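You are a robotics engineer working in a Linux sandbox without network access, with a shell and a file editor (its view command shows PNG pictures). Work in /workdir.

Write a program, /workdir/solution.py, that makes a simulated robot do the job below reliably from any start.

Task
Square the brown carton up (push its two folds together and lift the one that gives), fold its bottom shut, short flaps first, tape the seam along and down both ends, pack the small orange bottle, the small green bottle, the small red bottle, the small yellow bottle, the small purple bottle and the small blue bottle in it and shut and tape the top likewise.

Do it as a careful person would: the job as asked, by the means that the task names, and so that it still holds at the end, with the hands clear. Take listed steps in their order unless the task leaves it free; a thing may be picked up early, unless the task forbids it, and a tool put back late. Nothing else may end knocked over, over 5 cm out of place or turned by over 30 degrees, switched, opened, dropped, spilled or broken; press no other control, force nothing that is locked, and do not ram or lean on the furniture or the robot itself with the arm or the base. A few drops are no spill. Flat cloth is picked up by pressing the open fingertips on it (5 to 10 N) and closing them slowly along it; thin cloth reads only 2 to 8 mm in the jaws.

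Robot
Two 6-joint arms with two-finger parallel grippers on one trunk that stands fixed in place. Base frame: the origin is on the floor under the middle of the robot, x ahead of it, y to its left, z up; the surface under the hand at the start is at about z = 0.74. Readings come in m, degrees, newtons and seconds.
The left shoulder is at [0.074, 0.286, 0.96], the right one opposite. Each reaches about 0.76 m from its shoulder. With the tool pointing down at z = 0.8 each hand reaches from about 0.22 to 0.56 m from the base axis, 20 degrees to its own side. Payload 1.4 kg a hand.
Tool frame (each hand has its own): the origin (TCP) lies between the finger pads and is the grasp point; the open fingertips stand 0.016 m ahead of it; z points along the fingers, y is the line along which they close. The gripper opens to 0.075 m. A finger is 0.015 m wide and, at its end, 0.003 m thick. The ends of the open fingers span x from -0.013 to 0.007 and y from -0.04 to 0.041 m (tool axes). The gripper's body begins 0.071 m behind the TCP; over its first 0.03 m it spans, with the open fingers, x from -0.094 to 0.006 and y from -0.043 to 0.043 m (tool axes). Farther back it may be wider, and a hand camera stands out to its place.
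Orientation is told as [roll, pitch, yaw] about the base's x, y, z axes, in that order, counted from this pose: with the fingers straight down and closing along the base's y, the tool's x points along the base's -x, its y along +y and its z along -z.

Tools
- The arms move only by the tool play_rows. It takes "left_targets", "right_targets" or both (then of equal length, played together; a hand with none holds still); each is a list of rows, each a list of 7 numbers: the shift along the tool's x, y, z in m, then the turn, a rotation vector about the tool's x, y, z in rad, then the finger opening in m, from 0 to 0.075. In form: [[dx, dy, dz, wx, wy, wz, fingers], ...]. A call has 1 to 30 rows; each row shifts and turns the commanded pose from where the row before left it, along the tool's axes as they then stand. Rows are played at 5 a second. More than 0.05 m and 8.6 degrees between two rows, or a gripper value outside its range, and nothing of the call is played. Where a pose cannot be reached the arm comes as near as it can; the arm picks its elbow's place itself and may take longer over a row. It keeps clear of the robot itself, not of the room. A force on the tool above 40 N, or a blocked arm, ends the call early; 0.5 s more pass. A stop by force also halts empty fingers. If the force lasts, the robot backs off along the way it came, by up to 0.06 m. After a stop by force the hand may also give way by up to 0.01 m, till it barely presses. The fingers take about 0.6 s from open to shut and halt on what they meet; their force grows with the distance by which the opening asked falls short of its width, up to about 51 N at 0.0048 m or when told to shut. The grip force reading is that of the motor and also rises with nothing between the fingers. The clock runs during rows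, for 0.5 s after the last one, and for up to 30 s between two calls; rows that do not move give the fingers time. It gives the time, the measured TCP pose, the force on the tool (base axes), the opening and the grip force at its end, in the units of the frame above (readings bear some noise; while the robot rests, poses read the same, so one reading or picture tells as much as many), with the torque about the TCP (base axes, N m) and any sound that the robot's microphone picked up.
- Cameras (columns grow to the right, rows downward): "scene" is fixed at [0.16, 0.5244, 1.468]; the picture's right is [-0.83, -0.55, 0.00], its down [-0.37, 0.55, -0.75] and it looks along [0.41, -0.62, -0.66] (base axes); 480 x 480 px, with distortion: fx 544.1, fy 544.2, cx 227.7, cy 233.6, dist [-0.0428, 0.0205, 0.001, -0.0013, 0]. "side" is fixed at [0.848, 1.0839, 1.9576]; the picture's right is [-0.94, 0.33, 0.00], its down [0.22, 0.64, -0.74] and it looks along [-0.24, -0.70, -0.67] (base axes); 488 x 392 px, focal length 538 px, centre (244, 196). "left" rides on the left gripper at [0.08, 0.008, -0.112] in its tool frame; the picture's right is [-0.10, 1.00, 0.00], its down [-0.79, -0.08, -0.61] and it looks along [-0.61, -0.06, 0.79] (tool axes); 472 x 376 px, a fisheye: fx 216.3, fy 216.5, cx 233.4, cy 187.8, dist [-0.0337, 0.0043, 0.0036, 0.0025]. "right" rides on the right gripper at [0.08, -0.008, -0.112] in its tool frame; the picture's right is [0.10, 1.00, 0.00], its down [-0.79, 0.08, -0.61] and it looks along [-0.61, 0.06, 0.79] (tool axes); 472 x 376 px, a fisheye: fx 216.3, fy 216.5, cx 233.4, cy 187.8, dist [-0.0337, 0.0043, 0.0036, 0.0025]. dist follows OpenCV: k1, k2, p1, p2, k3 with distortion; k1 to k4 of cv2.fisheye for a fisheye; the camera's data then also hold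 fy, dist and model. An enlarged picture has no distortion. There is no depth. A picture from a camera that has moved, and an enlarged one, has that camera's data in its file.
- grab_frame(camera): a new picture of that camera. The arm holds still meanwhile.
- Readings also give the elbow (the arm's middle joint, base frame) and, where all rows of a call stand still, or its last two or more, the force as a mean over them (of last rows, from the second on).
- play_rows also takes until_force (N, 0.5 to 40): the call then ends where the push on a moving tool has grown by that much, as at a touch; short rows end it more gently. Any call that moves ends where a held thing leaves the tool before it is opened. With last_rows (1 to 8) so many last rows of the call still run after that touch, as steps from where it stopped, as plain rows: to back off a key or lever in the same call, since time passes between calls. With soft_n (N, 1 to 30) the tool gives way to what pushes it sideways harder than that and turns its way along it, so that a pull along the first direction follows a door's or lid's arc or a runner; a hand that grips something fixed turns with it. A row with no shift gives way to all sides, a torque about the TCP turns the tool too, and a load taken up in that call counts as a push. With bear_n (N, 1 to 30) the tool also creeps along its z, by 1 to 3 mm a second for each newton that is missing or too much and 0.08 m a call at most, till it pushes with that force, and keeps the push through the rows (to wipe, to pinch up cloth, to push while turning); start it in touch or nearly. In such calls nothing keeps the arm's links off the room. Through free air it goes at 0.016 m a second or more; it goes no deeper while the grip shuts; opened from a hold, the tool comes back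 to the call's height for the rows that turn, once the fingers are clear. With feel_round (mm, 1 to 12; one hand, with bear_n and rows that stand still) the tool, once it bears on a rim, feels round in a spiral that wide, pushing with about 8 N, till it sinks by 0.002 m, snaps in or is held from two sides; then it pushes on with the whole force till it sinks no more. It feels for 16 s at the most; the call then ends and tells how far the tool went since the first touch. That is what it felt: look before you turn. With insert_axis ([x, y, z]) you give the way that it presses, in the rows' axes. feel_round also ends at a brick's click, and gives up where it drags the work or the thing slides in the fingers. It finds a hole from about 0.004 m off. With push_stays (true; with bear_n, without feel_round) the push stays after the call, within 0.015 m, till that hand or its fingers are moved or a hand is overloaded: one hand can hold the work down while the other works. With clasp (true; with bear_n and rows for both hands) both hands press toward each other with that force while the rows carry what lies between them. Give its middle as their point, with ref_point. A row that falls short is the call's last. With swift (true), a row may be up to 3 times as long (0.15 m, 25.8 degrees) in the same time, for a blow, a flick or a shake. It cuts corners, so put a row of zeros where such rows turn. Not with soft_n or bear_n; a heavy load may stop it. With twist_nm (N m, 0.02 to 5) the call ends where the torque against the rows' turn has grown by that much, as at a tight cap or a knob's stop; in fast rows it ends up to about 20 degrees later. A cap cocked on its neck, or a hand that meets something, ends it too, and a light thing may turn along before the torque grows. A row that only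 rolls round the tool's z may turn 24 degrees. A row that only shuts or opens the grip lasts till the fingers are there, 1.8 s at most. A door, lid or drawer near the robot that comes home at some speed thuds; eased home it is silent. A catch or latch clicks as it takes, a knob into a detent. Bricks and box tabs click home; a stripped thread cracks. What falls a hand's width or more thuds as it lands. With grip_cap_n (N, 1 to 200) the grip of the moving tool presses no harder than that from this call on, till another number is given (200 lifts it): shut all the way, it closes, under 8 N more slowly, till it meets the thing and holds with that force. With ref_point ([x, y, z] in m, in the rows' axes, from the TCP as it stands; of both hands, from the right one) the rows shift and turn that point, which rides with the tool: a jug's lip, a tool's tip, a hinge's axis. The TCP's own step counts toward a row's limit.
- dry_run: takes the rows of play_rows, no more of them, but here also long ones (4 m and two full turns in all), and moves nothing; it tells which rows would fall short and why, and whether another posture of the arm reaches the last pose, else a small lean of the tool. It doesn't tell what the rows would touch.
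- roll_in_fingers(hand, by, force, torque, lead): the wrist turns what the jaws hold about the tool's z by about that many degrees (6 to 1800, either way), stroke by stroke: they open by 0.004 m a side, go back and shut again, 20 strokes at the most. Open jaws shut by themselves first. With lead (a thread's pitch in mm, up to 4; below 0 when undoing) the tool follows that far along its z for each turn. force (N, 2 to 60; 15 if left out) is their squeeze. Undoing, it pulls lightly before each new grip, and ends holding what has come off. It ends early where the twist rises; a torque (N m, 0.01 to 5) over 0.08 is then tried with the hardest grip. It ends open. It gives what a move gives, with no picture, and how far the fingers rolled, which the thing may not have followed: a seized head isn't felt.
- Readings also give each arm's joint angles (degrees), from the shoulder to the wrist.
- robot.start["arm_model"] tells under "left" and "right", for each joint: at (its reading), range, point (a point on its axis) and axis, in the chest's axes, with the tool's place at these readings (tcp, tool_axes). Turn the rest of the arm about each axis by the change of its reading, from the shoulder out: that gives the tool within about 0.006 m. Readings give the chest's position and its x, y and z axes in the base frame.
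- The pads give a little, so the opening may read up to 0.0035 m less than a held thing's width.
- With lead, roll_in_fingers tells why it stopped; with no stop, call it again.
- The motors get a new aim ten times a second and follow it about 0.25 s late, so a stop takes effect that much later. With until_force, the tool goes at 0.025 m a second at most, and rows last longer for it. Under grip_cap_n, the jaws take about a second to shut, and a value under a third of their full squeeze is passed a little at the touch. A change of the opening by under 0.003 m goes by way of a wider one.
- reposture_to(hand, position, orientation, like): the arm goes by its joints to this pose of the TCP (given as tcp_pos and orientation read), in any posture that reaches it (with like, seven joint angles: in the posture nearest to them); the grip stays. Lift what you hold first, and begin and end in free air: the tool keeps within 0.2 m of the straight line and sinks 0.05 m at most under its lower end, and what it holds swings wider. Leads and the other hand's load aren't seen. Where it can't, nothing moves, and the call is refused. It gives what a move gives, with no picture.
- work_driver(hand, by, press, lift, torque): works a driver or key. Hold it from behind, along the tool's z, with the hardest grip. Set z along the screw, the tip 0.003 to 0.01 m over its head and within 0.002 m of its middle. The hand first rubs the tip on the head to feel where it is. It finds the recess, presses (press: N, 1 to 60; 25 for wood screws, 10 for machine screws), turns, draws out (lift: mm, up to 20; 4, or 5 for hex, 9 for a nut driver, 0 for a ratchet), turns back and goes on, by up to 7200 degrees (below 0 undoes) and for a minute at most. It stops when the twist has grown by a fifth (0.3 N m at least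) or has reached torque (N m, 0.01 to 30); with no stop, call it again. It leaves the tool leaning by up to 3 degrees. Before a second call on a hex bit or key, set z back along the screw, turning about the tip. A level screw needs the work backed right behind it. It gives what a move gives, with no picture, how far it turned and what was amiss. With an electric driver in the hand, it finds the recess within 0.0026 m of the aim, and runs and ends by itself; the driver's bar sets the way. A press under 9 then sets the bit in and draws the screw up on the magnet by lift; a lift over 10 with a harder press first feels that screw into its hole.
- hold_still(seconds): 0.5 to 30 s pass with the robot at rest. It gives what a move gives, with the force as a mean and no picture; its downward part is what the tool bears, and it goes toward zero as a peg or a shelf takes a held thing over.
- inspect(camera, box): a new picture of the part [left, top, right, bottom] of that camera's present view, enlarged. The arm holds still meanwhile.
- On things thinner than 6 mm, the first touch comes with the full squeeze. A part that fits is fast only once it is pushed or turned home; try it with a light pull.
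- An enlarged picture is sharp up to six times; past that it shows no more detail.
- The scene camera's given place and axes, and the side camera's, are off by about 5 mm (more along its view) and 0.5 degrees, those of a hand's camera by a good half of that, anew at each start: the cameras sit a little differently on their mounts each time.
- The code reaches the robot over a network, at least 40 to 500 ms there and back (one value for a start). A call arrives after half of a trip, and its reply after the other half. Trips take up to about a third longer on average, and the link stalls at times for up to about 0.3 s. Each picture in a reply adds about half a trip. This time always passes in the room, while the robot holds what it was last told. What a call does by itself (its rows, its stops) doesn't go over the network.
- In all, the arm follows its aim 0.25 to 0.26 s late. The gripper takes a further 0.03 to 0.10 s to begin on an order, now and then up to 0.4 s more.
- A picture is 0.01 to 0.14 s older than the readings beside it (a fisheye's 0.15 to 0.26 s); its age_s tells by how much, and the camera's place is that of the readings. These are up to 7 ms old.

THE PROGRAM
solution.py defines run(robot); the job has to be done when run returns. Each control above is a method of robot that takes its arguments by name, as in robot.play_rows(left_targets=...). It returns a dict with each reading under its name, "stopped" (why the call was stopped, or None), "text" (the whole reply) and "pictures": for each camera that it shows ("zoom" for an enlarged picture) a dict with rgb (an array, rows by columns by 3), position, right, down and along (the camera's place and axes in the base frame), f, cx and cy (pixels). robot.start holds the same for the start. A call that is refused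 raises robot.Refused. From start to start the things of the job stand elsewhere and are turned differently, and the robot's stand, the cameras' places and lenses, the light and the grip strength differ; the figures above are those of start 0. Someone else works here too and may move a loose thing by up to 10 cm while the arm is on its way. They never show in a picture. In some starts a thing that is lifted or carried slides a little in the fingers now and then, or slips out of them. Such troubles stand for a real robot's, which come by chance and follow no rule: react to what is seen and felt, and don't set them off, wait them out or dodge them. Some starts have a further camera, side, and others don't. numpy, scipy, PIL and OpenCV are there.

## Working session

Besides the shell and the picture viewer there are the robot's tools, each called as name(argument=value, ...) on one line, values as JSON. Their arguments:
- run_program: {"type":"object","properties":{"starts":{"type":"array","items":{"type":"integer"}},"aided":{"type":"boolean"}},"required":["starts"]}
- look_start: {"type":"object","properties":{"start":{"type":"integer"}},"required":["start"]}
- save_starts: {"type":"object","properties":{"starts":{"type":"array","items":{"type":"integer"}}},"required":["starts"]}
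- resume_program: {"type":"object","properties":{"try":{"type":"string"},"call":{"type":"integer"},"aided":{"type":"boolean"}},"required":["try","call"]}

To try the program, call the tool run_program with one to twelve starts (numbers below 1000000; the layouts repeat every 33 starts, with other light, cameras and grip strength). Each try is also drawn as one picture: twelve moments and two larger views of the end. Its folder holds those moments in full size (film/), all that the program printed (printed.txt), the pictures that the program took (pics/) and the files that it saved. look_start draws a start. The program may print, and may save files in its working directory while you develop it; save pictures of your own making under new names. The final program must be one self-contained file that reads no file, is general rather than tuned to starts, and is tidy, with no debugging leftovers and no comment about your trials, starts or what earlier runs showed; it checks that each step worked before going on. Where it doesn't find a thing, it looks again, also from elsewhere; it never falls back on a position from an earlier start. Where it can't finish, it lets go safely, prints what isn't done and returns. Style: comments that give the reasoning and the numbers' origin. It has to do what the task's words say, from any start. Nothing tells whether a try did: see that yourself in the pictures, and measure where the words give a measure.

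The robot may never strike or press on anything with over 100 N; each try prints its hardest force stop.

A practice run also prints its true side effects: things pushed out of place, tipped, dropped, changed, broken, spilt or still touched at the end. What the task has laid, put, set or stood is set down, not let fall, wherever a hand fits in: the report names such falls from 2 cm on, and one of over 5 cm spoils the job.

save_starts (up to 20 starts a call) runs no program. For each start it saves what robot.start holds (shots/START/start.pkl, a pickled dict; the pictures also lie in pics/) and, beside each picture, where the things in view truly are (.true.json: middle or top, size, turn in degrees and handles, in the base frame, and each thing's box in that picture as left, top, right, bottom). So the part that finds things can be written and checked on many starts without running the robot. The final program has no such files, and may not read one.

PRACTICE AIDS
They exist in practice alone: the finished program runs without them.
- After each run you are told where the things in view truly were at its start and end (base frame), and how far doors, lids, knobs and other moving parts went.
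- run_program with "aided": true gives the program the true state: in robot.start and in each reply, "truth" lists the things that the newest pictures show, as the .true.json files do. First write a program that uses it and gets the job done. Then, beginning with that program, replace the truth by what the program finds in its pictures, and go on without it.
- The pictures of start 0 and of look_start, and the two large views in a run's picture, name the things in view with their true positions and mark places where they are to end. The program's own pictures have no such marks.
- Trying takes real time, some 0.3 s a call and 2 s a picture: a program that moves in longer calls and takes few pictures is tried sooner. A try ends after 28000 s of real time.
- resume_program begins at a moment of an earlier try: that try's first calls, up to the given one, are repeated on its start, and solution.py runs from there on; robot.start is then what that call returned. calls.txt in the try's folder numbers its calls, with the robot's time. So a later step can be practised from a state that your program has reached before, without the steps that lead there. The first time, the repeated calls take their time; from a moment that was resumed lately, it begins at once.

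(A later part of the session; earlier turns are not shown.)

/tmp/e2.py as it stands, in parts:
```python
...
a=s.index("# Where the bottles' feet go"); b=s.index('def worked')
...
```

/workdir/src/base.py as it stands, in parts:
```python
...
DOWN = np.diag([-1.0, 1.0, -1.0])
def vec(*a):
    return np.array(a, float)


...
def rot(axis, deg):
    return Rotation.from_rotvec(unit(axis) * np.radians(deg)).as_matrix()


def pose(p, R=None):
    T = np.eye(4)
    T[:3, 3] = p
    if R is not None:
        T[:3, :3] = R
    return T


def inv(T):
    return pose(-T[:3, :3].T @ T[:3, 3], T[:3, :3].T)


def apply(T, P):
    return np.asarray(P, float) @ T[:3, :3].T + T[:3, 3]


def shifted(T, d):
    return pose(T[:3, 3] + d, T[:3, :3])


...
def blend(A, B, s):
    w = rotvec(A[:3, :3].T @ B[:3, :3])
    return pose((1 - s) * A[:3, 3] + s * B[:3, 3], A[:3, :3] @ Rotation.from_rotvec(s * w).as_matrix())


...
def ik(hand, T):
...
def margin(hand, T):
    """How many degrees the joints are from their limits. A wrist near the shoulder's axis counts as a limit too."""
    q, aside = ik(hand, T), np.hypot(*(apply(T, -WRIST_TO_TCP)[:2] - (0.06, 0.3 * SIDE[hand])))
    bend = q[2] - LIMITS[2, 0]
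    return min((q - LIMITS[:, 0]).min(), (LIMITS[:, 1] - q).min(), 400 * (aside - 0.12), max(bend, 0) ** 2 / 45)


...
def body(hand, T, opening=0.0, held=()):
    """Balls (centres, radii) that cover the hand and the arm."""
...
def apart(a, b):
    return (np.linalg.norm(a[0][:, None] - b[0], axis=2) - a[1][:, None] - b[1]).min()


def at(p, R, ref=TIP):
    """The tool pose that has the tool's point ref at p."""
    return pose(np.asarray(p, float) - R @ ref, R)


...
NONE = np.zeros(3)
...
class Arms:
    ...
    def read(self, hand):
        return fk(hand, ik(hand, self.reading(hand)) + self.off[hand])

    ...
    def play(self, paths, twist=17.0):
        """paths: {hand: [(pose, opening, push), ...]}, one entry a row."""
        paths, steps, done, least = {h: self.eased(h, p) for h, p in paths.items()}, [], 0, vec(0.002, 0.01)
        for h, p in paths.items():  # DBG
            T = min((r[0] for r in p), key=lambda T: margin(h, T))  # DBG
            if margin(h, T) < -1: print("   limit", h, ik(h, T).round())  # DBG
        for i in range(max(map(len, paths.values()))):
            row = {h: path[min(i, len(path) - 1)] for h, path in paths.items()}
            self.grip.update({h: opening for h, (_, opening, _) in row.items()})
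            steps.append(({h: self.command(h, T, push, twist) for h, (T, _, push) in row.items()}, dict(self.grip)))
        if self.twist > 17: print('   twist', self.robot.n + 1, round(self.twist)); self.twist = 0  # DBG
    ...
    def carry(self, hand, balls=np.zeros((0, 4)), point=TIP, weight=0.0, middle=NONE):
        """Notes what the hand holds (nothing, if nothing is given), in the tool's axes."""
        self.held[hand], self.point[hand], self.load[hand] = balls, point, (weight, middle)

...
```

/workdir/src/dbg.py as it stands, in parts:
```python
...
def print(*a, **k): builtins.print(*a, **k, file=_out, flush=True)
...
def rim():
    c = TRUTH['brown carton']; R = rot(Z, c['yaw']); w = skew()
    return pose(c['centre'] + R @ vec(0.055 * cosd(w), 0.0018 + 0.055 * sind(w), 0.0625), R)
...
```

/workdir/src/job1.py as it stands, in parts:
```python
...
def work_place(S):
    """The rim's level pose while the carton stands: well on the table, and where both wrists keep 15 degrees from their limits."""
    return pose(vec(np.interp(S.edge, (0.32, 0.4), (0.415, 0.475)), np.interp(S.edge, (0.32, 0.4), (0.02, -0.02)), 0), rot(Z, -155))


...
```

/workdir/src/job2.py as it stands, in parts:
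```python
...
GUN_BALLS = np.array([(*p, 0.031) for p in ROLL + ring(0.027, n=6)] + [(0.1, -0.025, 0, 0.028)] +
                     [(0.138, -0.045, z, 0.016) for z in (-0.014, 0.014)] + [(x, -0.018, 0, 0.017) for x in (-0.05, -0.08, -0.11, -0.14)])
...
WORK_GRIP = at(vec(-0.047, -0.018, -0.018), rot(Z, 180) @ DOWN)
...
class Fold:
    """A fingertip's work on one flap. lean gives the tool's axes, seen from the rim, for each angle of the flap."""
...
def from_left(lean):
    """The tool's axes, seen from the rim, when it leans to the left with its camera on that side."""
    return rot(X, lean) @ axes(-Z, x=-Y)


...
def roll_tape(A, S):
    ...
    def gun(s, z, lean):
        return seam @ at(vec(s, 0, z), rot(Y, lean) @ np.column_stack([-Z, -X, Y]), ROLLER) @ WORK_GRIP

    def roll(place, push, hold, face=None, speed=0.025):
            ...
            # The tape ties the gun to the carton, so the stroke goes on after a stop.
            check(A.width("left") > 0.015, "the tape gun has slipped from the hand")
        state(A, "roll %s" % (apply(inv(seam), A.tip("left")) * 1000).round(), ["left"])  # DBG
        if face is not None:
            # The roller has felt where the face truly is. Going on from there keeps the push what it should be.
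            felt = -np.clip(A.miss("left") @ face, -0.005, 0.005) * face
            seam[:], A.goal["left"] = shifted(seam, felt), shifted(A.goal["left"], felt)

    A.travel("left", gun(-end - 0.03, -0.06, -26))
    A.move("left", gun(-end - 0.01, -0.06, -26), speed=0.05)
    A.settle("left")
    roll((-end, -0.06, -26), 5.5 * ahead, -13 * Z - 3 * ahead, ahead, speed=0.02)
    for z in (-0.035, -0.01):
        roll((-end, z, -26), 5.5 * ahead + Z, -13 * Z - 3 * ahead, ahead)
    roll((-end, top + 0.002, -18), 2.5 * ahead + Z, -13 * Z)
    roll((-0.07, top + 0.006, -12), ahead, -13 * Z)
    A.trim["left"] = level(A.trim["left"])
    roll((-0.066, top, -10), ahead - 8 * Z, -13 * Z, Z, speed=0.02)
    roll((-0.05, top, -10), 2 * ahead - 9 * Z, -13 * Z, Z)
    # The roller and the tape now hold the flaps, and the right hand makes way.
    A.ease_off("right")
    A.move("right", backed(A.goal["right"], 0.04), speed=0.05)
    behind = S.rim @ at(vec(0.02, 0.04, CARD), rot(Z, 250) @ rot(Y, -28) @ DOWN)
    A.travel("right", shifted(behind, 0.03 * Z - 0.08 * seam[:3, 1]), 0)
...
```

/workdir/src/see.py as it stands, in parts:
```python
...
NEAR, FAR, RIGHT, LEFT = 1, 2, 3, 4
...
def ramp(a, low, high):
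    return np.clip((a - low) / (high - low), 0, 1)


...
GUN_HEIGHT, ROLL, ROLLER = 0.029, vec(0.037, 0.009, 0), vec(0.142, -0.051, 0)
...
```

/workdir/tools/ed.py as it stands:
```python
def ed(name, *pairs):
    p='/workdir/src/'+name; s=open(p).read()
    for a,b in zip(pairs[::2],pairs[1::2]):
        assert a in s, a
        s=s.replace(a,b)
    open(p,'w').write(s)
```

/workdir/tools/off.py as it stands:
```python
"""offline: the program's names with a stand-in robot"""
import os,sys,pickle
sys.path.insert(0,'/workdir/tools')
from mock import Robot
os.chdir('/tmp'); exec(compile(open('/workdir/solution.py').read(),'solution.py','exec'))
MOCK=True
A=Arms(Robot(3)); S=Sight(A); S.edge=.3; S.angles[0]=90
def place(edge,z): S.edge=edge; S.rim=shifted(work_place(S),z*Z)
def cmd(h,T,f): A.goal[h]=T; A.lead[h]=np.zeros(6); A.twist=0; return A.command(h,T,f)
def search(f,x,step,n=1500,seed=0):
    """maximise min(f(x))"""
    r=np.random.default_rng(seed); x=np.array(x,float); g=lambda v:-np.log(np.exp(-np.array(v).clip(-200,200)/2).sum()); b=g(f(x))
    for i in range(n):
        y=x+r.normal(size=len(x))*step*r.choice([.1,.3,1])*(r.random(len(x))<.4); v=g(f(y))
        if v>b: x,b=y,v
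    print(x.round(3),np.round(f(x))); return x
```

```bash
cd /workdir/tools; cat > /tmp/p3.py <<'E'
exec(open('/workdir/tools/off.py').read())
def pair(a,b):
    d=np.linalg.norm(a[0][:,None]-b[0],axis=2)-a[1][:,None]-b[1]; i,j=np.unravel_index(d.argmin(),d.shape); return '%d:%d/%d'%(d[i,j]*1000,i,j)
HELD=np.c_[apply(inv(WORK_GRIP), GUN_BALLS[:, :3]), GUN_BALLS[:, 3]]
def terms(W,z,yaw,lean,along,l0,l1,l2,show=False):
    S.rim=pose(vec(W[0],W[1],z),rot(Z,W[2])); seam=S.rim@pose(NONE,rot(Z,180)); ahead=seam[:3,0]; end=.0955
    both=Fold(S,'right',RIGHT,along,.036,lambda a:rot(Z,yaw)@rot(Y,-lean)@DOWN,-.037); R=both.place(90)
    left=Fold(S,'left',LEFT,.044,.042,lambda a: rot(Y, a / 4) @ from_left(np.interp(a, (20, 90), (55, 29))) @ rot(Z, 25))
    gun=lambda s,z,lean: seam @ at(vec(s, 0, z), rot(Y, lean) @ np.column_stack([-Z, -X, Y]), ROLLER) @ WORK_GRIP
    out=[]
    for k,(L,f,h) in enumerate([(left.place(90),-8*Z,-7.5*Z),(gun(-end,-.06,l0),5.5*ahead,-13*Z-3*ahead),(gun(-end,-.01,l0),5.5*ahead+Z,-13*Z-3*ahead),(gun(-end,.018,l1),2.5*ahead+Z,-13*Z),(gun(-.07,.021,l2),ahead,-13*Z),(gun(-.05,.016,l2+2),2*ahead-9*Z,-13*Z)]):
        A.carry('left',HELD,apply(inv(WORK_GRIP),ROLLER),4.3,apply(inv(WORK_GRIP),.02*X)) if k else A.carry('left')
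        cl=cmd('left',L,f); tl=A.twist; cr=cmd('right',R,h); tr=A.twist; o=.022 if k else 0
        g=(body('left',L,o,A.held['left']),body('right',R,.074)); c=(body('left',cl,o),body('right',cr,.074))
        out.append([apart(*g)*1000-5,apart(*c)*1000,margin('left',L)-5,margin('left',cl),margin('right',R)-5,margin('right',cr),margin('right',shifted(both.place(50,.028),.01*Z))+3,(21-tl)*2,(21-tr)*2])
        if show: print(k,pair(*g),pair(*c),np.round(out[-1][2:]))
    return np.min(out,0)
if __name__=='__main__':
  for W in ((.415,.02,-155),(.475,-.02,-155),(.475,.02,-155),(.475,.02,-160)):
    for z in (.92,.8685): print(W,z); terms(W,z,238,34,-.06,-26,-18,-12,True)
E
python3 - < /tmp/p3.py
```

```text
(0.415, 0.02, -155) 0.92
0 21:17/15 19:17/15 [58. 58. 32. 34. 27. 23. 26.]
1 55:40/36 70:1/32 [16. 22. 32. 28. 27. 19.  5.]
2 36:40/36 26:1/33 [23. 30. 32. 28. 27. 15.  5.]
3 16:40/34 9:1/33 [31. 38. 32. 31. 27. 18. 15.]
4 12:40/33 7:0/33 [35. 41. 32. 31. 27. 23. 15.]
5 10:39/32 46:9/31 [35. 39. 32. 31. 27. 21. 15.]
(0.415, 0.02, -155) 0.8685
0 21:17/15 18:17/15 [52. 55. 43. 45. 39. 23. 26.]
1 71:40/37 86:1/32 [ 9.  9. 43. 39. 39. 19.  5.]
2 52:40/36 42:1/32 [15. 22. 43. 39. 39. 16.  5.]
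3 27:40/34 13:1/33 [22. 29. 43. 42. 39. 19. 15.]
4 12:40/33 4:1/32 [25. 31. 43. 42. 39. 23. 15.]
5 8:40/32 52:9/31 [26. 29. 43. 42. 39. 22. 15.]
(0.475, -0.02, -155) 0.92
0 8:29/32 20:17/15 [54. 54. 19. 23.  3. 21. 27.]
1 6:40/36 34:1/33 [27. 26. 19. 17.  3. 15.  6.]
2 -2:40/36 -5:1/33 [35. 39. 19. 17.  3. 11.  6.]
3 -15:40/34 -12:0/34 [43. 49. 19. 21.  3. 16. 16.]
4 -8:39/33 -12:0/33 [47. 53. 19. 21.  3. 23. 16.]
5 -8:39/32 34:11/32 [48. 52. 19. 21.  3. 21. 16.]
(0.475, -0.02, -155) 0.8685
0 21:17/15 19:17/15 [63. 65. 33. 35. 27. 22. 27.]
1 39:40/37 57:9/33 [12. 11. 33. 29. 27. 15.  6.]
2 8:40/36 8:1/33 [27. 24. 33. 29. 27. 12.  6.]
3 -6:40/34 -12:1/33 [34. 37. 33. 33. 27. 16. 16.]
4 -11:40/33 -12:0/33 [38. 41. 33. 33. 27. 23. 16.]
5 -7:40/32 43:11/31 [40. 44. 33. 33. 27. 21. 16.]
(0.475, 0.02, -155) 0.92
0 9:29/32 17:29/32 [ 57.  57.   3.   9. -28.  21.  26.]
1 13:40/36 24:1/33 [ 21.  26.   3.  10. -28.  14.   6.]
2 4:40/34 1:1/33 [ 28.  35.   3.  10. -28.  10.   6.]
3 2:39/34 5:0/34 [ 36.  43.   3.  10. -28.  15.  15.]
4 4:39/33 3:0/33 [ 41.  48.   3.  10. -28.  23.  15.]
5 1:39/32 32:9/32 [ 43.  47.   3.  10. -28.  21.  15.]
(0.475, 0.02, -155) 0.8685
0 21:17/15 21:17/15 [60. 65. 23. 31. 14. 21. 26.]
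1 40:40/36 52:9/33 [10.  8. 23. 26. 14. 14.  5.]
2 18:40/36 7:1/33 [21. 24. 23. 26. 14. 10.  5.]
3 1:40/34 -2:1/33 [28. 35. 23. 30. 14. 15. 15.]
4 0:40/33 -4:0/33 [32. 39. 23. 30. 14. 23. 15.]
5 1:40/32 41:9/31 [34. 38. 23. 30. 14. 21. 15.]
(0.475, 0.02, -160) 0.92
0 21:17/15 24:17/15 [55. 58. 10. 17. -6. 21. 26.]
1 39:40/36 36:1/33 [18. 24. 10. 18. -6. 11.  5.]
2 26:40/34 16:1/33 [25. 32. 10. 18. -6.  6.  5.]
3 20:39/33 18:0/33 [34. 41. 10. 18. -6. 14. 14.]
4 16:39/32 13:0/33 [40. 47. 10. 18. -6. 23. 14.]
5 12:39/32 39:9/31 [43. 46. 10. 18. -6. 21. 14.]
(0.475, 0.02, -160) 0.8685
0 21:17/15 23:17/15 [55. 61. 30. 36. 24. 21. 26.]
1 64:40/36 56:1/32 [ 9.  7. 30. 31. 24. 11.  4.]
2 43:40/36 21:1/33 [17. 24. 30. 31. 24.  7.  4.]
3 21:40/34 11:1/33 [25. 32. 30. 34. 24. 14. 14.]
4 15:40/33 8:1/32 [31. 38. 30. 34. 24. 23. 14.]
5 12:40/32 45:9/31 [34. 38. 30. 34. 24. 21. 14.]
```

```bash
cd /workdir/tools; cat > /tmp/p4.py <<'E'
__name__='x'
exec(open('/tmp/p3.py').read())
for W in ((.475,-.02,-155),(.475,-.02,-159),(.475,-.02,-162),(.47,-.01,-160),(.47,-.005,-159),(.445,0,-155),(.44,.005,-158),(.415,.02,-155),(.415,.02,-157)):
    for ls in ((-26,-18,-12),(-20,-10,-4)):
        print(W,ls,*[terms(W,z,238,34,-.06,*ls).round() for z in (.92,.8685)])
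E
python3 - < /tmp/p4.py
```

```text
(0.475, -0.02, -155) (-26, -18, -12) [-20. -13.  27.  26.  19.  17.   3.  11.   6.] [-17. -13.  12.  11.  33.  29.  27.  12.   6.]
(0.475, -0.02, -155) (-20, -10, -4) [-17. -10.  30.  29.  19.  17.   3.  10.   6.] [-17. -16.  16.  15.  33.  29.  27.  10.   6.]
(0.475, -0.02, -159) (-26, -18, -12) [-5. -3. 25. 25. 24. 20. 10.  9.  6.] [-5. -2. 11.  9. 36. 32. 31.  9.  5.]
(0.475, -0.02, -159) (-20, -10, -4) [-4.  1. 28. 29. 24. 20. 10.  7.  6.] [-5. -5. 15. 13. 36. 32. 31.  7.  5.]
(0.475, -0.02, -162) (-26, -18, -12) [ 3.  5. 23. 25. 27. 23. 16.  7.  5.] [ 2.  4. 11.  8. 38. 34. 34.  7.  5.]
(0.475, -0.02, -162) (-20, -10, -4) [ 2.  9. 26. 28. 27. 23. 16.  5.  5.] [ 2.  3. 15. 12. 38. 34. 34.  5.  5.]
(0.47, -0.01, -160) (-26, -18, -12) [ 1.  4. 22. 25. 26. 22. 13.  8.  5.] [ 1.  2. 10.  8. 37. 34. 33.  8.  5.]
(0.47, -0.01, -160) (-20, -10, -4) [ 1.  7. 25. 28. 26. 22. 13.  6.  5.] [ 1.  2. 15. 12. 37. 34. 33.  6.  5.]
(0.47, -0.005, -159) (-26, -18, -12) [ 0.  2. 22. 25. 24. 21. 10.  9.  5.] [-0.  1. 10.  8. 36. 33. 32.  9.  5.]
(0.47, -0.005, -159) (-20, -10, -4) [ 1.  6. 24. 29. 24. 21. 10.  7.  5.] [-0. -0. 15. 12. 36. 33. 32.  7.  5.]
(0.445, 0, -155) (-26, -18, -12) [-5. -4. 22. 27. 27. 23. 20. 13.  6.] [-5. -3. 10.  9. 38. 34. 34. 13.  6.]
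(0.445, 0, -155) (-20, -10, -4) [-5. -2. 23. 30. 27. 23. 20. 11.  6.] [-4. -4. 14. 13. 38. 34. 34. 11.  6.]
(0.44, 0.005, -158) (-26, -18, -12) [ 5.  7. 18. 24. 30. 26. 24. 12.  5.] [ 3.  4.  9.  8. 41. 37. 37. 12.  5.]
(0.44, 0.005, -158) (-20, -10, -4) [ 3.  8. 20. 27. 30. 26. 24.  9.  5.] [ 2.  4. 14. 12. 41. 37. 37. 10.  5.]
(0.415, 0.02, -155) (-26, -18, -12) [ 6.  8. 16. 22. 32. 28. 27. 15.  5.] [ 4.  5.  9.  9. 43. 39. 39. 16.  5.]
(0.415, 0.02, -155) (-20, -10, -4) [ 3.  7. 17. 24. 32. 28. 27. 13.  5.] [ 3.  4. 11. 13. 43. 39. 39. 13.  5.]
(0.415, 0.02, -157) (-26, -18, -12) [10. 12. 14. 20. 33. 29. 28. 14.  5.] [ 8.  9.  8.  8. 44. 40. 41. 14.  5.]
(0.415, 0.02, -157) (-20, -10, -4) [ 5. 11. 16. 22. 33. 29. 28. 12.  5.] [ 5.  8. 10. 13. 44. 40. 41. 12.  5.]
```

```bash
cd /workdir/tools; cat > /tmp/e3.py <<'E'
from ed import ed
ed('job1.py','''    return pose(vec(np.interp(S.edge, (0.32, 0.4), (0.415, 0.475)), np.interp(S.edge, (0.32, 0.4), (0.02, -0.02)), 0), rot(Z, -155))''',
'''    return blend(pose(vec(0.415, 0.02, 0), rot(Z, -155)), pose(vec(0.472, -0.016, 0), rot(Z, -161)), ramp(S.edge, 0.32, 0.4))''')
ed('job2.py','-0.06, -26)','-0.06, -24)','z, -26)','z, -24)','top + 0.002, -18)','top + 0.002, -15)','top + 0.006, -12)','top + 0.006, -10)')
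ed('base.py','vec(0.002, 0.01)','vec(-0.008, 0.002)')
E
python3 - < /tmp/e3.py; ./dev; SKIP=1 ./mm 5 25 | grep -vE "noted|call " 
```

```text
   twist 188 18 2shut lifted
   twist 189 18 2shut roll [-96.   0. -60.]
   twist 191 18 2shut roll [-96.   0. -35.]
   heard 
   stow [-0.053 -0.028  0.   ] 36 [-2.5 10. ] 90 [0. 0.] 7
   stow [-0.053  0.028  0.   ] 12 [ 2.5 10. ] 90 [0. 5.] 9
   stow [ 0.053 -0.028  0.   ] 36 [ -2.5 -10. ] 90 [0. 0.] 4
   stow [0.053 0.028 0.   ] 12 [7.5 0. ] 0 [7.5 0. ] 1
   stow [-0.    -0.028  0.   ] 36 [-2.5  0. ] 90 [0. 0.] 11
   stow [-0.     0.024  0.   ] 20 [5.  2.5] 90 [5.  2.5] 8
   twist 556 19 5shut lifted
   twist 557 19 5shut roll [-96.   0. -60.]
   twist 559 19 5shut roll [-96.   0. -35.]
   heard 
0surv(23 12) 1jump(37 15) 2shut(17 12) 3turn(14 18) 4pack(21 7) 5shut(8 10) 6retu(21 17)
mock 5 ok 936 s 495 calls, cpu 103
   twist 191 17 2shut lifted
   twist 193 18 2shut roll [-95.   0. -60.]
   twist 195 18 2shut roll [-95.   0. -35.]
   twist 197 17 2shut roll [-95.   0. -10.]
   limit left [ 8. 74.  4.  2. 27. 52.] 2shut roll [64.  0. 16.]
   limit left [  7.  75. -40.   1.  26.  52.] 2shut roll [80.  0. 16.]
   limit left [  7.  76. -36.   1.  26.  52.] 2shut roll [103.   0.   8.]
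   limit left [  7.  78. -17.  -2.  26.  52.] 2shut roll [100.   0. -15.]
   limit left [  7.  79. -11.  -2.  26.  53.] 2shut roll [ 95.   0. -18.]
   limit left [ 7. 82. -0. -5. 26. 53.] 2shut roll [ 95.  -0. -45.]
   limit left [ 7. 83.  7. -7. 26. 50.] 2shut roll [ 95.  -0. -67.]
   heard 
   stow [-0.053 -0.028  0.   ] 36 [-2.5 10. ] 90 [0.  2.5] 7
   stow [-0.053  0.028  0.   ] 20 [ 5. 10.] 90 [5.  7.5] 4
   stow [ 0.053 -0.028  0.   ] 12 [-7.5  0. ] 0 [-7.5  0. ] 2
   stow [0.053 0.028 0.   ] 12 [7.5 0. ] 0 [7.5 0. ] 1
   stow [-0.    -0.028  0.   ] 36 [-2.5  0. ] 90 [0. 0.] 11
   stow [-0.     0.024  0.   ] 28 [7.5 2.5] 90 [7.5 2.5] 7
   twist 548 19 5shut lifted
   twist 549 19 5shut roll [-95.  -0. -60.]
   twist 551 19 5shut roll [-95.  -0. -35.]
   twist 553 17 5shut roll [-95.  -0. -10.]
   limit left [  7.  81. -14.  -4.  26.  52.] 5shut roll [80. -0. 15.]
   limit left [  7.  81. -11.  -5.  26.  52.] 5shut roll [103.  -0.   8.]
   limit left [ 7. 83.  3. -7. 26. 53.] 5shut roll [100.  -0. -15.]
   limit left [ 7. 84.  7. -8. 26. 53.] 5shut roll [ 96.  -0. -18.]
   limit left [  7.  87.  12. -11.  26.  53.] 5shut roll [ 96.  -0. -45.]
   heard 
0surv(23 12) 1jump(37 10) 2shut(0 8) 3turn(21 18) 4pack(21 7) 5shut(0 8) 6retu(21 17)
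mock 25 ok 930 s 495 calls, cpu 106
```

```bash
cd /workdir/tools; cat > /tmp/e4.py <<'E'
from ed import ed
ed('job1.py','pose(vec(0.472, -0.016, 0), rot(Z, -161))','pose(vec(0.47, -0.014, 0), rot(Z, -158))')
ed('job2.py','''        return seam @ at(vec(s, 0, z), rot(Y, lean) @ np.column_stack([-Z, -X, Y]), ROLLER) @ WORK_GRIP
''','''        # Where the arm hardly reaches, the gun may run 8 degrees askew and lean 6 less. Under 42 degrees its blade would scrape the far end.
        ways = [rot(Z, 8 * k) @ rot(Y, lean - 6 * k) @ np.column_stack([-Z, -X, Y]) for k in np.linspace(0, float(lean > 45), 7)]
        return max((seam @ at(vec(s, 0, z), R, ROLLER) @ WORK_GRIP for R in ways), key=lambda T: min(ik("left", T)[2], 30))
''')
E
python3 - < /tmp/e4.py; ./dev 3; SKIP=1 ./mm 25 | grep -vE "noted|call "; ./dev
```

```text
   twist 194 17 2shut roll [-95.  -0. -60.]
   twist 196 17 2shut roll [-95.  -0. -35.]
   heard 
0surv(23 12) 1jump(37 10) 2shut(4 5)
mock 25 ok 375 s 205 calls, cpu 52
```

```bash
cd /workdir; tail -3 solution.py; ls runs | tail -4; python3 -c "import ast;ast.parse(open('solution.py').read());print('ok')"; grep -c "askew" solution.py
```

```text
    except Exception as t:
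        import traceback; print('CRASH', traceback.format_exc()); troubled(A)
STOP = 99
054_start10
054_start26
054_start3
054_start7
ok
1
```

run_program(starts=[3,26,7,5], aided=true)

```text
start 3: the program ran to its end; ended at 1310 s after 818 calls; force stops 0; side effects: none; picture: runs/055_start3/film.png
truly, at the start (base frame, m): brown carton middle [0.443, 0.08, 0.742], turned -65.0 degrees; small orange bottle middle [0.549, -0.158, 0.793], turned -54.0 degrees; brown carton inside top [0.392, 0.056, 0.798], turned -65.0 degrees; small green bottle middle [0.452, -0.307, 0.793], turned 34.0 degrees; small red bottle middle [0.367, -0.152, 0.793], turned -164.0 degrees; small yellow bottle middle [0.565, -0.275, 0.793], turned -114.0 degrees; small purple bottle middle [0.635, 0.003, 0.793], turned 58.0 degrees; small blue bottle middle [0.345, -0.218, 0.793], turned 79.0 degrees; brown carton back bottom flap middle [0.407, -0.058, 0.749], turned to 0.0 degrees (shut 90.0, open 0.0); folded blue t-shirt middle [0.445, 0.615, 0.771], turned -179.0 degrees; folded white t-shirt middle [0.451, 0.61, 0.75], turned 179.0 degrees; blue tape gun middle [0.522, 0.313, 0.769], turned 7.0 degrees; brown carton back wall middle [0.49, -0.019, 0.749], turned to 178.0 degrees (shut 90.0, open 0.0); brown carton front bottom flap middle [0.361, 0.042, 0.742], turned to 0.0 degrees (shut 90.0, open 0.0); brown carton left bottom flap middle [0.354, 0.066, 0.748], turned to 0.0 degrees (shut 90.0, open 0.0); brown carton left wall middle [0.433, 0.103, 0.748], turned to 2.0 degrees (shut 90.0, open 0.0)
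truly, at the end (base frame, m): brown carton middle [0.386, 0.077, 0.804], turned 16.0 degrees; small orange bottle middle [0.445, 0.07, 0.801], turned -15.0 degrees; brown carton inside top [0.402, 0.022, 0.748], turned 16.0 degrees; small green bottle middle [0.458, 0.027, 0.801], turned 145.0 degrees; small red bottle middle [0.342, 0.03, 0.801], turned -125.0 degrees; small yellow bottle middle [0.357, -0.012, 0.801], turned -18.0 degrees; small purple bottle middle [0.391, 0.051, 0.797], turned 133.0 degrees; small blue bottle middle [0.416, 0.009, 0.797], turned 171.0 degrees; folded blue t-shirt middle [0.445, 0.615, 0.771], turned -179.0 degrees; folded white t-shirt middle [0.451, 0.61, 0.75], turned 179.0 degrees; brown carton left top flap middle [0.353, 0.01, 0.863], turned to 90.0 degrees (shut 90.0, open 0.0); brown carton back top flap middle [0.416, -0.003, 0.867], turned to 90.4 degrees (shut 90.0, open 0.0); brown carton back wall middle [0.424, -0.03, 0.804], turned to 93.5 degrees (shut 90.0, open 0.0); brown carton left wall middle [0.326, 0.001, 0.804], turned to 86.5 degrees (shut 90.0, open 0.0)
truly, parts that move: brown carton back bottom flap turns from 90 (shut) to 0 (open) degrees: 0 at the start, -104.3 to 90.4 on the way, 90 at the end; brown carton back wall turns from 90 (shut) to 0 (open) degrees: 178 at the start, 45 to 178 on the way, 93.5 at the end; brown carton front bottom flap turns from 90 (shut) to 0 (open) degrees: 0 at the start, -4.2 to 90.4 on the way, 90 at the end; brown carton left bottom flap turns from 90 (shut) to 0 (open) degrees: 0 at the start, -0.5 to 96.9 on the way, 89.6 at the end; brown carton left wall turns from 90 (shut) to 0 (open) degrees: 2 at the start, 2 to 135 on the way, 86.5 at the end; brown carton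 back top flap turns from 90 (shut) to 0 (open) degrees: 0 at the start, -1.7 to 90.4 on the way, 90.4 at the end; brown carton left top flap turns from 90 (shut) to 0 (open) degrees: 0 at the start, -3.7 to 100 on the way, 90 at the end; brown carton front top flap turns from 90 (shut) to 0 (open) degrees: 0 at the start, -3.8 to 90.5 on the way, 90.3 at the end

start 26: the program ran to its end; ended at 1527 s after 920 calls; force stops 0; side effects: none; picture: runs/055_start26/film.png
truly, at the start (base frame, m): brown carton middle [0.453, 0.131, 0.742], turned -90.0 degrees; small orange bottle middle [0.37, -0.137, 0.793], turned -54.0 degrees; brown carton inside top [0.397, 0.131, 0.798], turned -90.0 degrees; small green bottle middle [0.567, -0.192, 0.793], turned -57.0 degrees; small red bottle middle [0.482, -0.103, 0.793], turned -4.0 degrees; small yellow bottle middle [0.449, -0.196, 0.793], turned 25.0 degrees; small purple bottle middle [0.359, -0.297, 0.793], turned -174.0 degrees; small blue bottle middle [0.421, -0.268, 0.793], turned 178.0 degrees; brown carton back bottom flap middle [0.363, 0.021, 0.749], turned to 0.0 degrees (shut 90.0, open 0.0); brown carton front bottom flap middle [0.363, 0.131, 0.742], turned to 0.0 degrees (shut 90.0, open 0.0); brown carton left bottom flap middle [0.366, 0.156, 0.748], turned to 0.0 degrees (shut 90.0, open 0.0); brown carton back wall middle [0.454, 0.021, 0.749], turned to 178.0 degrees (shut 90.0, open 0.0); brown carton left wall middle [0.453, 0.156, 0.748], turned to 2.0 degrees (shut 90.0, open 0.0); brown carton back top flap middle [0.545, 0.022, 0.749], turned to 0.0 degrees (shut 90.0, open 0.0); brown carton left top flap middle [0.54, 0.157, 0.748], turned to 0.0 degrees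 (shut 90.0, open 0.0); brown carton front top flap middle [0.544, 0.131, 0.742], turned to 0.0 degrees (shut 90.0, open 0.0)
truly, at the end (base frame, m): brown carton middle [0.401, 0.069, 0.804], turned 21.0 degrees; small orange bottle middle [0.461, 0.065, 0.801], turned 28.0 degrees; brown carton inside top [0.421, 0.016, 0.748], turned 21.0 degrees; small green bottle middle [0.48, 0.025, 0.801], turned 37.0 degrees; small red bottle middle [0.364, 0.014, 0.801], turned 83.0 degrees; small yellow bottle middle [0.384, -0.023, 0.801], turned 12.0 degrees; folded blue t-shirt middle [0.445, 0.615, 0.771], turned -179.0 degrees; folded white t-shirt middle [0.451, 0.61, 0.75], turned 179.0 degrees; brown carton left top flap middle [0.373, -0.001, 0.863], turned to 89.9 degrees (shut 90.0, open 0.0); brown carton left wall middle [0.348, -0.012, 0.804], turned to 86.6 degrees (shut 90.0, open 0.0); brown carton back top flap middle [0.437, -0.008, 0.867], turned to 90.4 degrees (shut 90.0, open 0.0); brown carton back wall middle [0.448, -0.034, 0.804], turned to 93.4 degrees (shut 90.0, open 0.0); brown carton front top flap middle [0.411, 0.043, 0.867], turned to 90.3 degrees (shut 90.0, open 0.0)
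truly, parts that move: brown carton back bottom flap turns from 90 (shut) to 0 (open) degrees: 0 at the start, -119 to 90.4 on the way, 90 at the end; brown carton front bottom flap turns from 90 (shut) to 0 (open) degrees: 0 at the start, -5.2 to 90.4 on the way, 90 at the end; brown carton left bottom flap turns from 90 (shut) to 0 (open) degrees: 0 at the start, 0 to 96 on the way, 89.6 at the end; brown carton back wall turns from 90 (shut) to 0 (open) degrees: 178 at the start, 45 to 178 on the way, 93.4 at the end; brown carton left wall turns from 90 (shut) to 0 (open) degrees: 2 at the start, 2 to 135 on the way, 86.6 at the end; brown carton back top flap turns from 90 (shut) to 0 (open) degrees: 0 at the start, -0.9 to 90.4 on the way, 90.4 at the end; brown carton left top flap turns from 90 (shut) to 0 (open) degrees: 0 at the start, -2.1 to 99.5 on the way, 89.9 at the end; brown carton front top flap turns from 90 (shut) to 0 (open) degrees: 0 at the start, -2.3 to 90.4 on the way, 90.3 at the end

start 7: the program ran to its end; ended at 1008 s after 636 calls; force stops 0; side effects: none; picture: runs/055_start7/film.png
truly, at the start (base frame, m): brown carton middle [0.516, 0.222, 0.742], turned -89.0 degrees; small orange bottle middle [0.537, -0.028, 0.793], turned -47.0 degrees; brown carton inside top [0.46, 0.221, 0.798], turned -89.0 degrees; small green bottle middle [0.524, -0.229, 0.793], turned -102.0 degrees; small red bottle middle [0.485, -0.144, 0.793], turned -139.0 degrees; small yellow bottle middle [0.625, -0.043, 0.793], turned 105.0 degrees; small purple bottle middle [0.587, -0.113, 0.793], turned 99.0 degrees; small blue bottle middle [0.728, -0.116, 0.793], turned 96.0 degrees; brown carton back bottom flap middle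 [0.428, 0.11, 0.749], turned to 0.0 degrees (shut 90.0, open 0.0); brown carton front bottom flap middle [0.425, 0.22, 0.742], turned to 0.0 degrees (shut 90.0, open 0.0); brown carton left bottom flap middle [0.429, 0.245, 0.748], turned to 0.0 degrees (shut 90.0, open 0.0); brown carton back wall middle [0.519, 0.112, 0.749], turned to 178.0 degrees (shut 90.0, open 0.0); brown carton left wall middle [0.516, 0.247, 0.748], turned to 2.0 degrees (shut 90.0, open 0.0); brown carton back top flap middle [0.61, 0.114, 0.749], turned to 0.0 degrees (shut 90.0, open 0.0); brown carton left top flap middle [0.602, 0.249, 0.748], turned to 0.0 degrees (shut 90.0, open 0.0); brown carton front top flap middle [0.607, 0.224, 0.742], turned to 0.0 degrees (shut 90.0, open 0.0)
truly, at the end (base frame, m): brown carton middle [0.597, -0.147, 0.855], turned 168.0 degrees; small orange bottle middle [0.515, -0.334, 0.793], turned -82.0 degrees; brown carton inside top [0.586, -0.202, 0.799], turned 168.0 degrees; small green bottle middle [0.548, -0.264, 0.793], turned -109.0 degrees; small red bottle middle [0.457, -0.277, 0.793], turned -156.0 degrees; small yellow bottle middle [0.451, -0.379, 0.793], turned 68.0 degrees; small purple bottle middle [0.573, -0.361, 0.793], turned 71.0 degrees; small blue bottle middle [0.513, -0.409, 0.793], turned 66.0 degrees; brown carton right bottom flap middle [0.529, -0.193, 0.797], turned to 88.0 degrees (shut 90.0, open 0.0); brown carton front bottom flap middle [0.581, -0.225, 0.833], turned to 52.1 degrees (shut 90.0, open 0.0); brown carton right wall middle [0.514, -0.129, 0.799], turned to 86.6 degrees (shut 90.0, open 0.0); brown carton back bottom flap middle [0.574, -0.226, 0.762], turned to 45.0 degrees (shut 90.0, open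 0.0); blue tape gun middle [0.439, 0.323, 0.769], turned 69.0 degrees; brown carton left bottom flap middle [0.635, -0.215, 0.8], turned to 88.2 degrees (shut 90.0, open 0.0); brown carton back wall middle [0.591, -0.145, 0.742], turned to 93.4 degrees (shut 90.0, open 0.0); brown carton right top flap middle [0.532, -0.044, 0.799], turned to 0.6 degrees (shut 90.0, open 0.0)
truly, parts that move: brown carton back bottom flap turns from 90 (shut) to 0 (open) degrees: 0 at the start, -106.4 to 90.4 on the way, 45 at the end; brown carton front bottom flap turns from 90 (shut) to 0 (open) degrees: 0 at the start, -3.9 to 90.4 on the way, 52.1 at the end; brown carton left bottom flap turns from 90 (shut) to 0 (open) degrees: 0 at the start, 0 to 98.6 on the way, 88.2 at the end; brown carton back wall turns from 90 (shut) to 0 (open) degrees: 178 at the start, 45 to 178 on the way, 93.4 at the end; brown carton left wall turns from 90 (shut) to 0 (open) degrees: 2 at the start, 2 to 135 on the way, 86.6 at the end; brown carton back top flap turns from 90 (shut) to 0 (open) degrees: 0 at the start, -1 to 1.3 on the way, 1.3 at the end; brown carton left top flap turns from 90 (shut) to 0 (open) degrees: 0 at the start, -0.1 to 0 on the way, -0 at the end; brown carton front top flap turns from 90 (shut) to 0 (open) degrees: 0 at the start, 0 to 3.5 on the way, 1 at the end

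start 5: the program ran to its end; ended at 300 s after 210 calls; force stops 0; side effects: none; picture: runs/055_start5/film.png
truly, at the start (base frame, m): brown carton middle [0.481, 0.116, 0.742], turned -89.0 degrees; small orange bottle middle [0.412, -0.312, 0.793], turned -34.0 degrees; brown carton inside top [0.425, 0.115, 0.798], turned -89.0 degrees; small green bottle middle [0.491, -0.244, 0.793], turned -158.0 degrees; small red bottle middle [0.644, -0.321, 0.793], turned 69.0 degrees; small yellow bottle middle [0.715, -0.163, 0.793], turned 74.0 degrees; small purple bottle middle [0.632, -0.158, 0.793], turned 142.0 degrees; small blue bottle middle [0.678, 0.016, 0.793], turned -94.0 degrees; brown carton front bottom flap middle [0.39, 0.114, 0.742], turned to 0.0 degrees (shut 90.0, open 0.0); brown carton back bottom flap middle [0.393, 0.004, 0.749], turned to 0.0 degrees (shut 90.0, open 0.0); brown carton left bottom flap middle [0.394, 0.139, 0.748], turned to 0.0 degrees (shut 90.0, open 0.0); brown carton left wall middle [0.481, 0.141, 0.748], turned to 2.0 degrees (shut 90.0, open 0.0); brown carton back wall middle [0.483, 0.006, 0.749], turned to 178.0 degrees (shut 90.0, open 0.0); brown carton left top flap middle [0.568, 0.142, 0.748], turned to 0.0 degrees (shut 90.0, open 0.0); brown carton front top flap middle [0.572, 0.117, 0.742], turned to 0.0 degrees (shut 90.0, open 0.0); brown carton back top flap middle [0.574, 0.008, 0.749], turned to 0.0 degrees (shut 90.0, open 0.0)
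truly, at the end (base frame, m): brown carton middle [0.481, 0.116, 0.742], turned -89.0 degrees; small orange bottle middle [0.412, -0.312, 0.793], turned -34.0 degrees; brown carton inside top [0.425, 0.115, 0.798], turned -89.0 degrees; small green bottle middle [0.491, -0.244, 0.793], turned -158.0 degrees; small red bottle middle [0.57, -0.325, 0.793], turned 68.0 degrees; small yellow bottle middle [0.496, -0.36, 0.793], turned 54.0 degrees; small purple bottle middle [0.568, -0.223, 0.793], turned 137.0 degrees; small blue bottle middle [0.678, 0.016, 0.793], turned -94.0 degrees; folded blue t-shirt middle [0.495, 0.615, 0.771], turned -179.0 degrees; folded white t-shirt middle [0.501, 0.61, 0.75], turned 179.0 degrees
truly, parts that move: brown carton front bottom flap turns from 90 (shut) to 0 (open) degrees: 0 at the start, 0 to 0 on the way, 0 at the end; brown carton back bottom flap turns from 90 (shut) to 0 (open) degrees: 0 at the start, 0 to 0 on the way, 0 at the end; brown carton left bottom flap turns from 90 (shut) to 0 (open) degrees: 0 at the start, 0 to 0 on the way, 0 at the end; brown carton left wall turns from 90 (shut) to 0 (open) degrees: 2 at the start, 2 to 2 on the way, 2 at the end; brown carton back wall turns from 90 (shut) to 0 (open) degrees: 178 at the start, 178 to 178 on the way, 178 at the end; brown carton left top flap turns from 90 (shut) to 0 (open) degrees: 0 at the start, 0 to 0 on the way, 0 at the end; brown carton front top flap turns from 90 (shut) to 0 (open) degrees: 0 at the start, 0 to 0 on the way, 0 at the end; brown carton back top flap turns from 90 (shut) to 0 (open) degrees: 0 at the start, 0 to 0 on the way, 0 at the end
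```

```bash
cd /workdir/tools; ./sum 55 170
```

```text
--- 055_start26
0survey@1 1square_up@16 1raised@106 2shut@143    heard rrrrrrrrrrrrrrS
3turn_over@363 4pack@418 5shut@609 Trouble: the flap does not go down.
   heard rrrrrrrrrrrrrrrSrS
6return_gun@902 7next@920 
--- 055_start3
0survey@1 1square_up@15 1raised@120 2shut@159    heard rrrrrrrrrrrrrrS
3turn_over@375 4pack@428 5shut@599    heard rSrrrrrrrrrrrrrSrSrSrSrS
6return_gun@801 7next@818 
--- 055_start5
0survey@1 1square_up@15 Trouble: the blue bottle is not to be seen standing.
Trouble: the blue bottle could not be gripped.
Trouble: the blue bottle could not be gripped.
Trouble: the blue bottle could not be gripped.
GAVE UP

--- 055_start7
0survey@1 1square_up@15 Trouble: the blue bottle does not stand where it was put.
1raised@185 2shut@226 Trouble: the flap does not go down.
Trouble: the fingertip has slid off its place on the flap.
!! 528 stopped in row 7 (left hand): the arm was blocked; the commanded pose is now the measured one [] [0.001  0.0712]
!! 530 stopped in row 4 (left hand): the arm was blocked; the commanded pose is now the measured one [] [0.0058 0.0717]
!! 532 stopped in row 4 (left hand): the arm was blocked; the commanded pose is now the measured one [] [0.013  0.0727]
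!! 534 stopped in row 7 (left hand): the arm was blocked; the commanded pose is now the measured one ['right arm can: row 6 (row 6: the arm would meet the other arm; shor
!! 536 stopped in row 7 (left hand): the arm was blocked; the commanded pose is now the measured one [] [-0.0036  0.0701]
!! 538 stopped in row 5 (left hand): the arm was blocked; the commanded pose is now the measured one [] [-0.001   0.0712]
      > the right forearm leant on something, up to 7 N
!! 542 stopped in row 7 (left hand): the arm was blocked; the commanded pose is now the measured one ['right arm can: row 6 (row 6: the arm would meet the other arm; shor
!! 548  ['left hrm can: row 5 (row 5: the arm would meet the other arm; short by 0.022 m and 2.0 degrees)'] [0.0209 0.0674]
      > the right forearm leant on something, up to 7 N
      > the right forearm leant on something, up to 6 N
   heard r
Trouble: the strip of tape is broken or too short.
!! 628  ["left hrm can: row 15 (row 15: the arm can't take that pose from this posture; short by 0.009 m and 2.0 degrees)"] [0.3987 0.0454]
Trouble: a pose was out of reach.
GAVE UP
```

```bash
cd /workdir/tools; ./o 55 5 | cut -c1-170 | head -60
```

```text
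== 0survey @1 t=1
 look#6 s q0.97 K(.420 .060 .745; -89) 2 0 0 0 0 err(0 0 0; 0)
 look#11 slr q0.96 K(.421 .059 .745; -89) 2 0 0 0 0 err(2 -1 0; 0) [-.4 -1.3 -.6 -.7 -.5 2.4] [-.2 .9 .3 .5 1.2 1.2]
 gun [ .009 .001 -. ] -1
 spot#13 right o(-6 9; .94) g(-9 5; .96) r(-15 6; .95) p(-10 1; .85)
 spot#14 scene r(2 1; .92) o(1 2; .89) y(1 0; .89) p(1 1; .94) b(-1 2; .96)
== 1square_up @15 t=28
 spot#17 right r(-9 -6; .93) p(-6 -14; .95) y(-9 -14; .96) b(-10 -28; .79)
gripped red #26 | r e(6 0 8; 0 -1 0) F(-2.7 .5 -.1) w31.5 | C [.481 .116 .742] y-89 t0 W2
 spot red [ .644 -.327 .852] [ .579 -.33 .74 ] .018
down #33 | r e(-7 0 3; 0 2 0) F(-1.7 -.3 10.3) w31.5 | C [.481 .116 .742] y-89 t0 W2
 spot#37 right g(-6 -9; .96) r(-9 -5; .95) p(-9 -13; .93) y(-15 -14; .87)
 spot#39 right r(-9 9; .93) p(-10 -3; .92) y(-14 -4; .92)
gripped purple #44 | r e(-0 -1 0; 0 0 0) F(-4.0 -.9 .7) w31.5 | C [.481 .116 .742] y-89 t0 W2
 spot purple [ .632 -.158 .852] [ .579 -.225 .74 ] .018
down #51 | r e(-11 -1 -1; 0 2 0) F(-1.0 -.1 4.7) w31.5 | C [.481 .116 .742] y-89 t0 W2
 spot#55 right g(-5 -3; .95) r(-10 0; .96) p(-7 -5; .94) y(-7 -6; .92) b(-9 -14; .80)
 spot#57 right y(-17 -1; .93) b(-15 -18; .80)
gripped yellow #61 | r e(-0 0 0; 0 0 1) F(-3.9 -1.2 -.6) w31.5 | C [.481 .116 .742] y-89 t0 W2
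 spot yellow [ .707 -.165 .848] [ .489 -.36 .74 ] .015
down #65 | r e(-2 0 1; 0 0 0) F(-1.7 1.4 5.3) w31.5 | C [.481 .116 .742] y-89 t0 W2
 spot#69 right o(-9 0; .94) g(-15 -5; .88) y(-15 3; .90) r(-21 0; .83) p(-19 -7; .83)
 spot#71 right
 spot#72 right
 spot#73 scene y(3 1; .95) o(2 1; .92) g(2 5; .85)
 spot#75 right o(-4 -5; .94) y(-6 -5; .95) r(-9 -6; .95)
 spot#76 scene y(2 2; .88) r(1 2; .94) o(2 2; .89) p(2 2; .88) g(2 5; .85)
 spot#78 right o(-1 -1; .96) y(-3 0; .96) g(-4 -3; .95) r(-5 -1; .95) p(-3 -4; .95)
 spot#79 scene r(1 3; .94) o(2 2; .90) p(3 2; .88) g(2 5; .85)
 spot#81 right g(-10 10; .93) r(-16 14; .94) p(-12 6; .95)
 spot#82 scene o(2 2; .91) p(2 2; .90)
 spot#84 right o(-9 10; .94) y(-13 11; .91) g(-12 4; .93) r(-17 8; .90) p(-14 2; .92)
 spot#85 scene p(2 3; .92)
Trouble: the blue bottle is not to be seen standing.
end #85 | l e(6 -2 1; 0 -1 0) F(-.3 -.4 -.1) w74.9 | r e(-1 -1 1; 0 0 0) F(-2.3 -.3 -1.2) w74.9 | C [.481 .116 .742] y-89 t0 W2
 refind None .97 .97
 look#94 s q0.97 K(.422 .060 .745; -89) 2 0 0 2 0 err(2 0 0; 0)
 look#99 slr q0.97 K(.423 .059 .745; -89) 2 0 0 0 0 err(4 -1 0; 0) [-.1 -1.3 -.2 -.9 -.4 3.2] [-.1 1.1 . .5 1.1 1.2]
 spot#101 right o(-4 6; .94) y(-6 8; .93) g(-6 3; .95) r(-9 6; .93) p(-7 1; .93)
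 spot#102 scene r(1 1; .95) o(2 1; .91) b(1 0; .99)
 spot#104 right
 spot#105 right
 spot#106 scene o(2 0; .93) b(1 0; 1.00)
 spot#108 right
 spot#109 right
 spot#110 scene o(1 1; .92) b(1 0; 1.00)
 spot#112 right
 spot#113 right
 spot#114 scene o(2 0; .93) b(1 0; 1.00)
 spot#116 right
 spot#117 right
 spot#118 scene o(1 1; .92) b(1 0; 1.00)
 spot#120 right
 spot#121 right
 spot#122 scene o(2 0; .94) b(1 0; 1.00)
 spot#124 right
Trouble: the blue bottle could not be gripped.
end #124 | l e(3 -2 2; 0 0 0) F(-.4 .5 -.7) w74.9 | r e(-0 0 -10; 0 1 0) F(2.6 .7 -.7) w69.9 | C [.481 .116 .742] y-89 t0 W2
 refind None .97 .97
 look#133 s q0.97 K(.423 .059 .745; -89) 2 0 0 1 0 err(3 -1 0; 0)
```

```bash
cd /workdir/tools; ./o 55 7 | cut -c1-170 | grep -B12 -A6 "does not stand where"
```

```text
down #78 | r e(-8 2 0; 0 2 0) F(-.6 -1.0 7.3) w31.6 | C [.516 .222 .742] y-89 t0 W2
 spot#82 right r(-3 -16; .97) o(-3 -14; .99) p(-2 -13; 1.00) g(-5 -15; .97) y(-12 -32; .79)
 spot#84 right y(-3 -9; .99) b(-2 -7; .98)
gripped yellow #89 | r e(0 0 -1; 0 0 0) F(.8 .2 .7) w31.6 | C [.516 .222 .742] y-89 t0 W2
 spot yellow [ .622 -.051 .841] [ .447 -.39 .74 ] .013
down #93 | r e(-6 2 0; 0 1 0) F(-2.8 .8 6.9) w31.6 | C [.516 .222 .742] y-89 t0 W2
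 spot#97 right y(-8 -8; .98) r(-12 -11; .96) g(-16 -12; .91)
 spot#99 right b(-18 -13; .86)
gripped blue #106 | r e(0 0 1; 0 0 0) F(-3.0 -.7 .3) w31.6 | C [.516 .222 .742] y-89 t0 W2
 spot blue [ .726 -.124 .837] [ .507 -.42 .74 ] .009
down #111 | r e(-4 1 0; 0 1 0) F(-.2 1.1 4.7) w31.6 | C [.516 .222 .742] y-89 t0 W2
 spot#115 right y(-9 -15; 1.05) r(-10 -21; 1.05)
Trouble: the blue bottle does not stand where it was put.
end #115 | l e(7 -6 -1; 0 0 0) F(.5 -.4 -.3) w75.2 | r e(2 0 5; 0 -1 0) F(.8 -1.0 -1.2) w64.4 | C [.516 .222 .742] y-89 t0 W2
 refind None .97 .97
 look#124 s q0.97 K(.455 .161 .745; -89) 2 0 0 2 0 err(0 -5 0; 0)
 look#129 slr q0.96 K(.455 .161 .746; -89) 2 0 0 3 0 err(0 -5 0; 0) [ .8 -.4 . .5 .3 -1.8] [-.9 .5 .2 .3 -.1 -.9]
 spot#131 right y(-0 1; .97) r(-2 -1; .97) b(-2 3; 1.01) o(-2 -1; .98) p(-2 0; .99) g(-3 -2; .98)
 look#135 lr q0.91 K(.453 .163 .746; -89) 2 0 0 3 0 err(-1 -3 0; 0) [ .7 -.1 -. .6 .1 -2. ] [-1. .7 .1 .8 -.2 -1.1]
```

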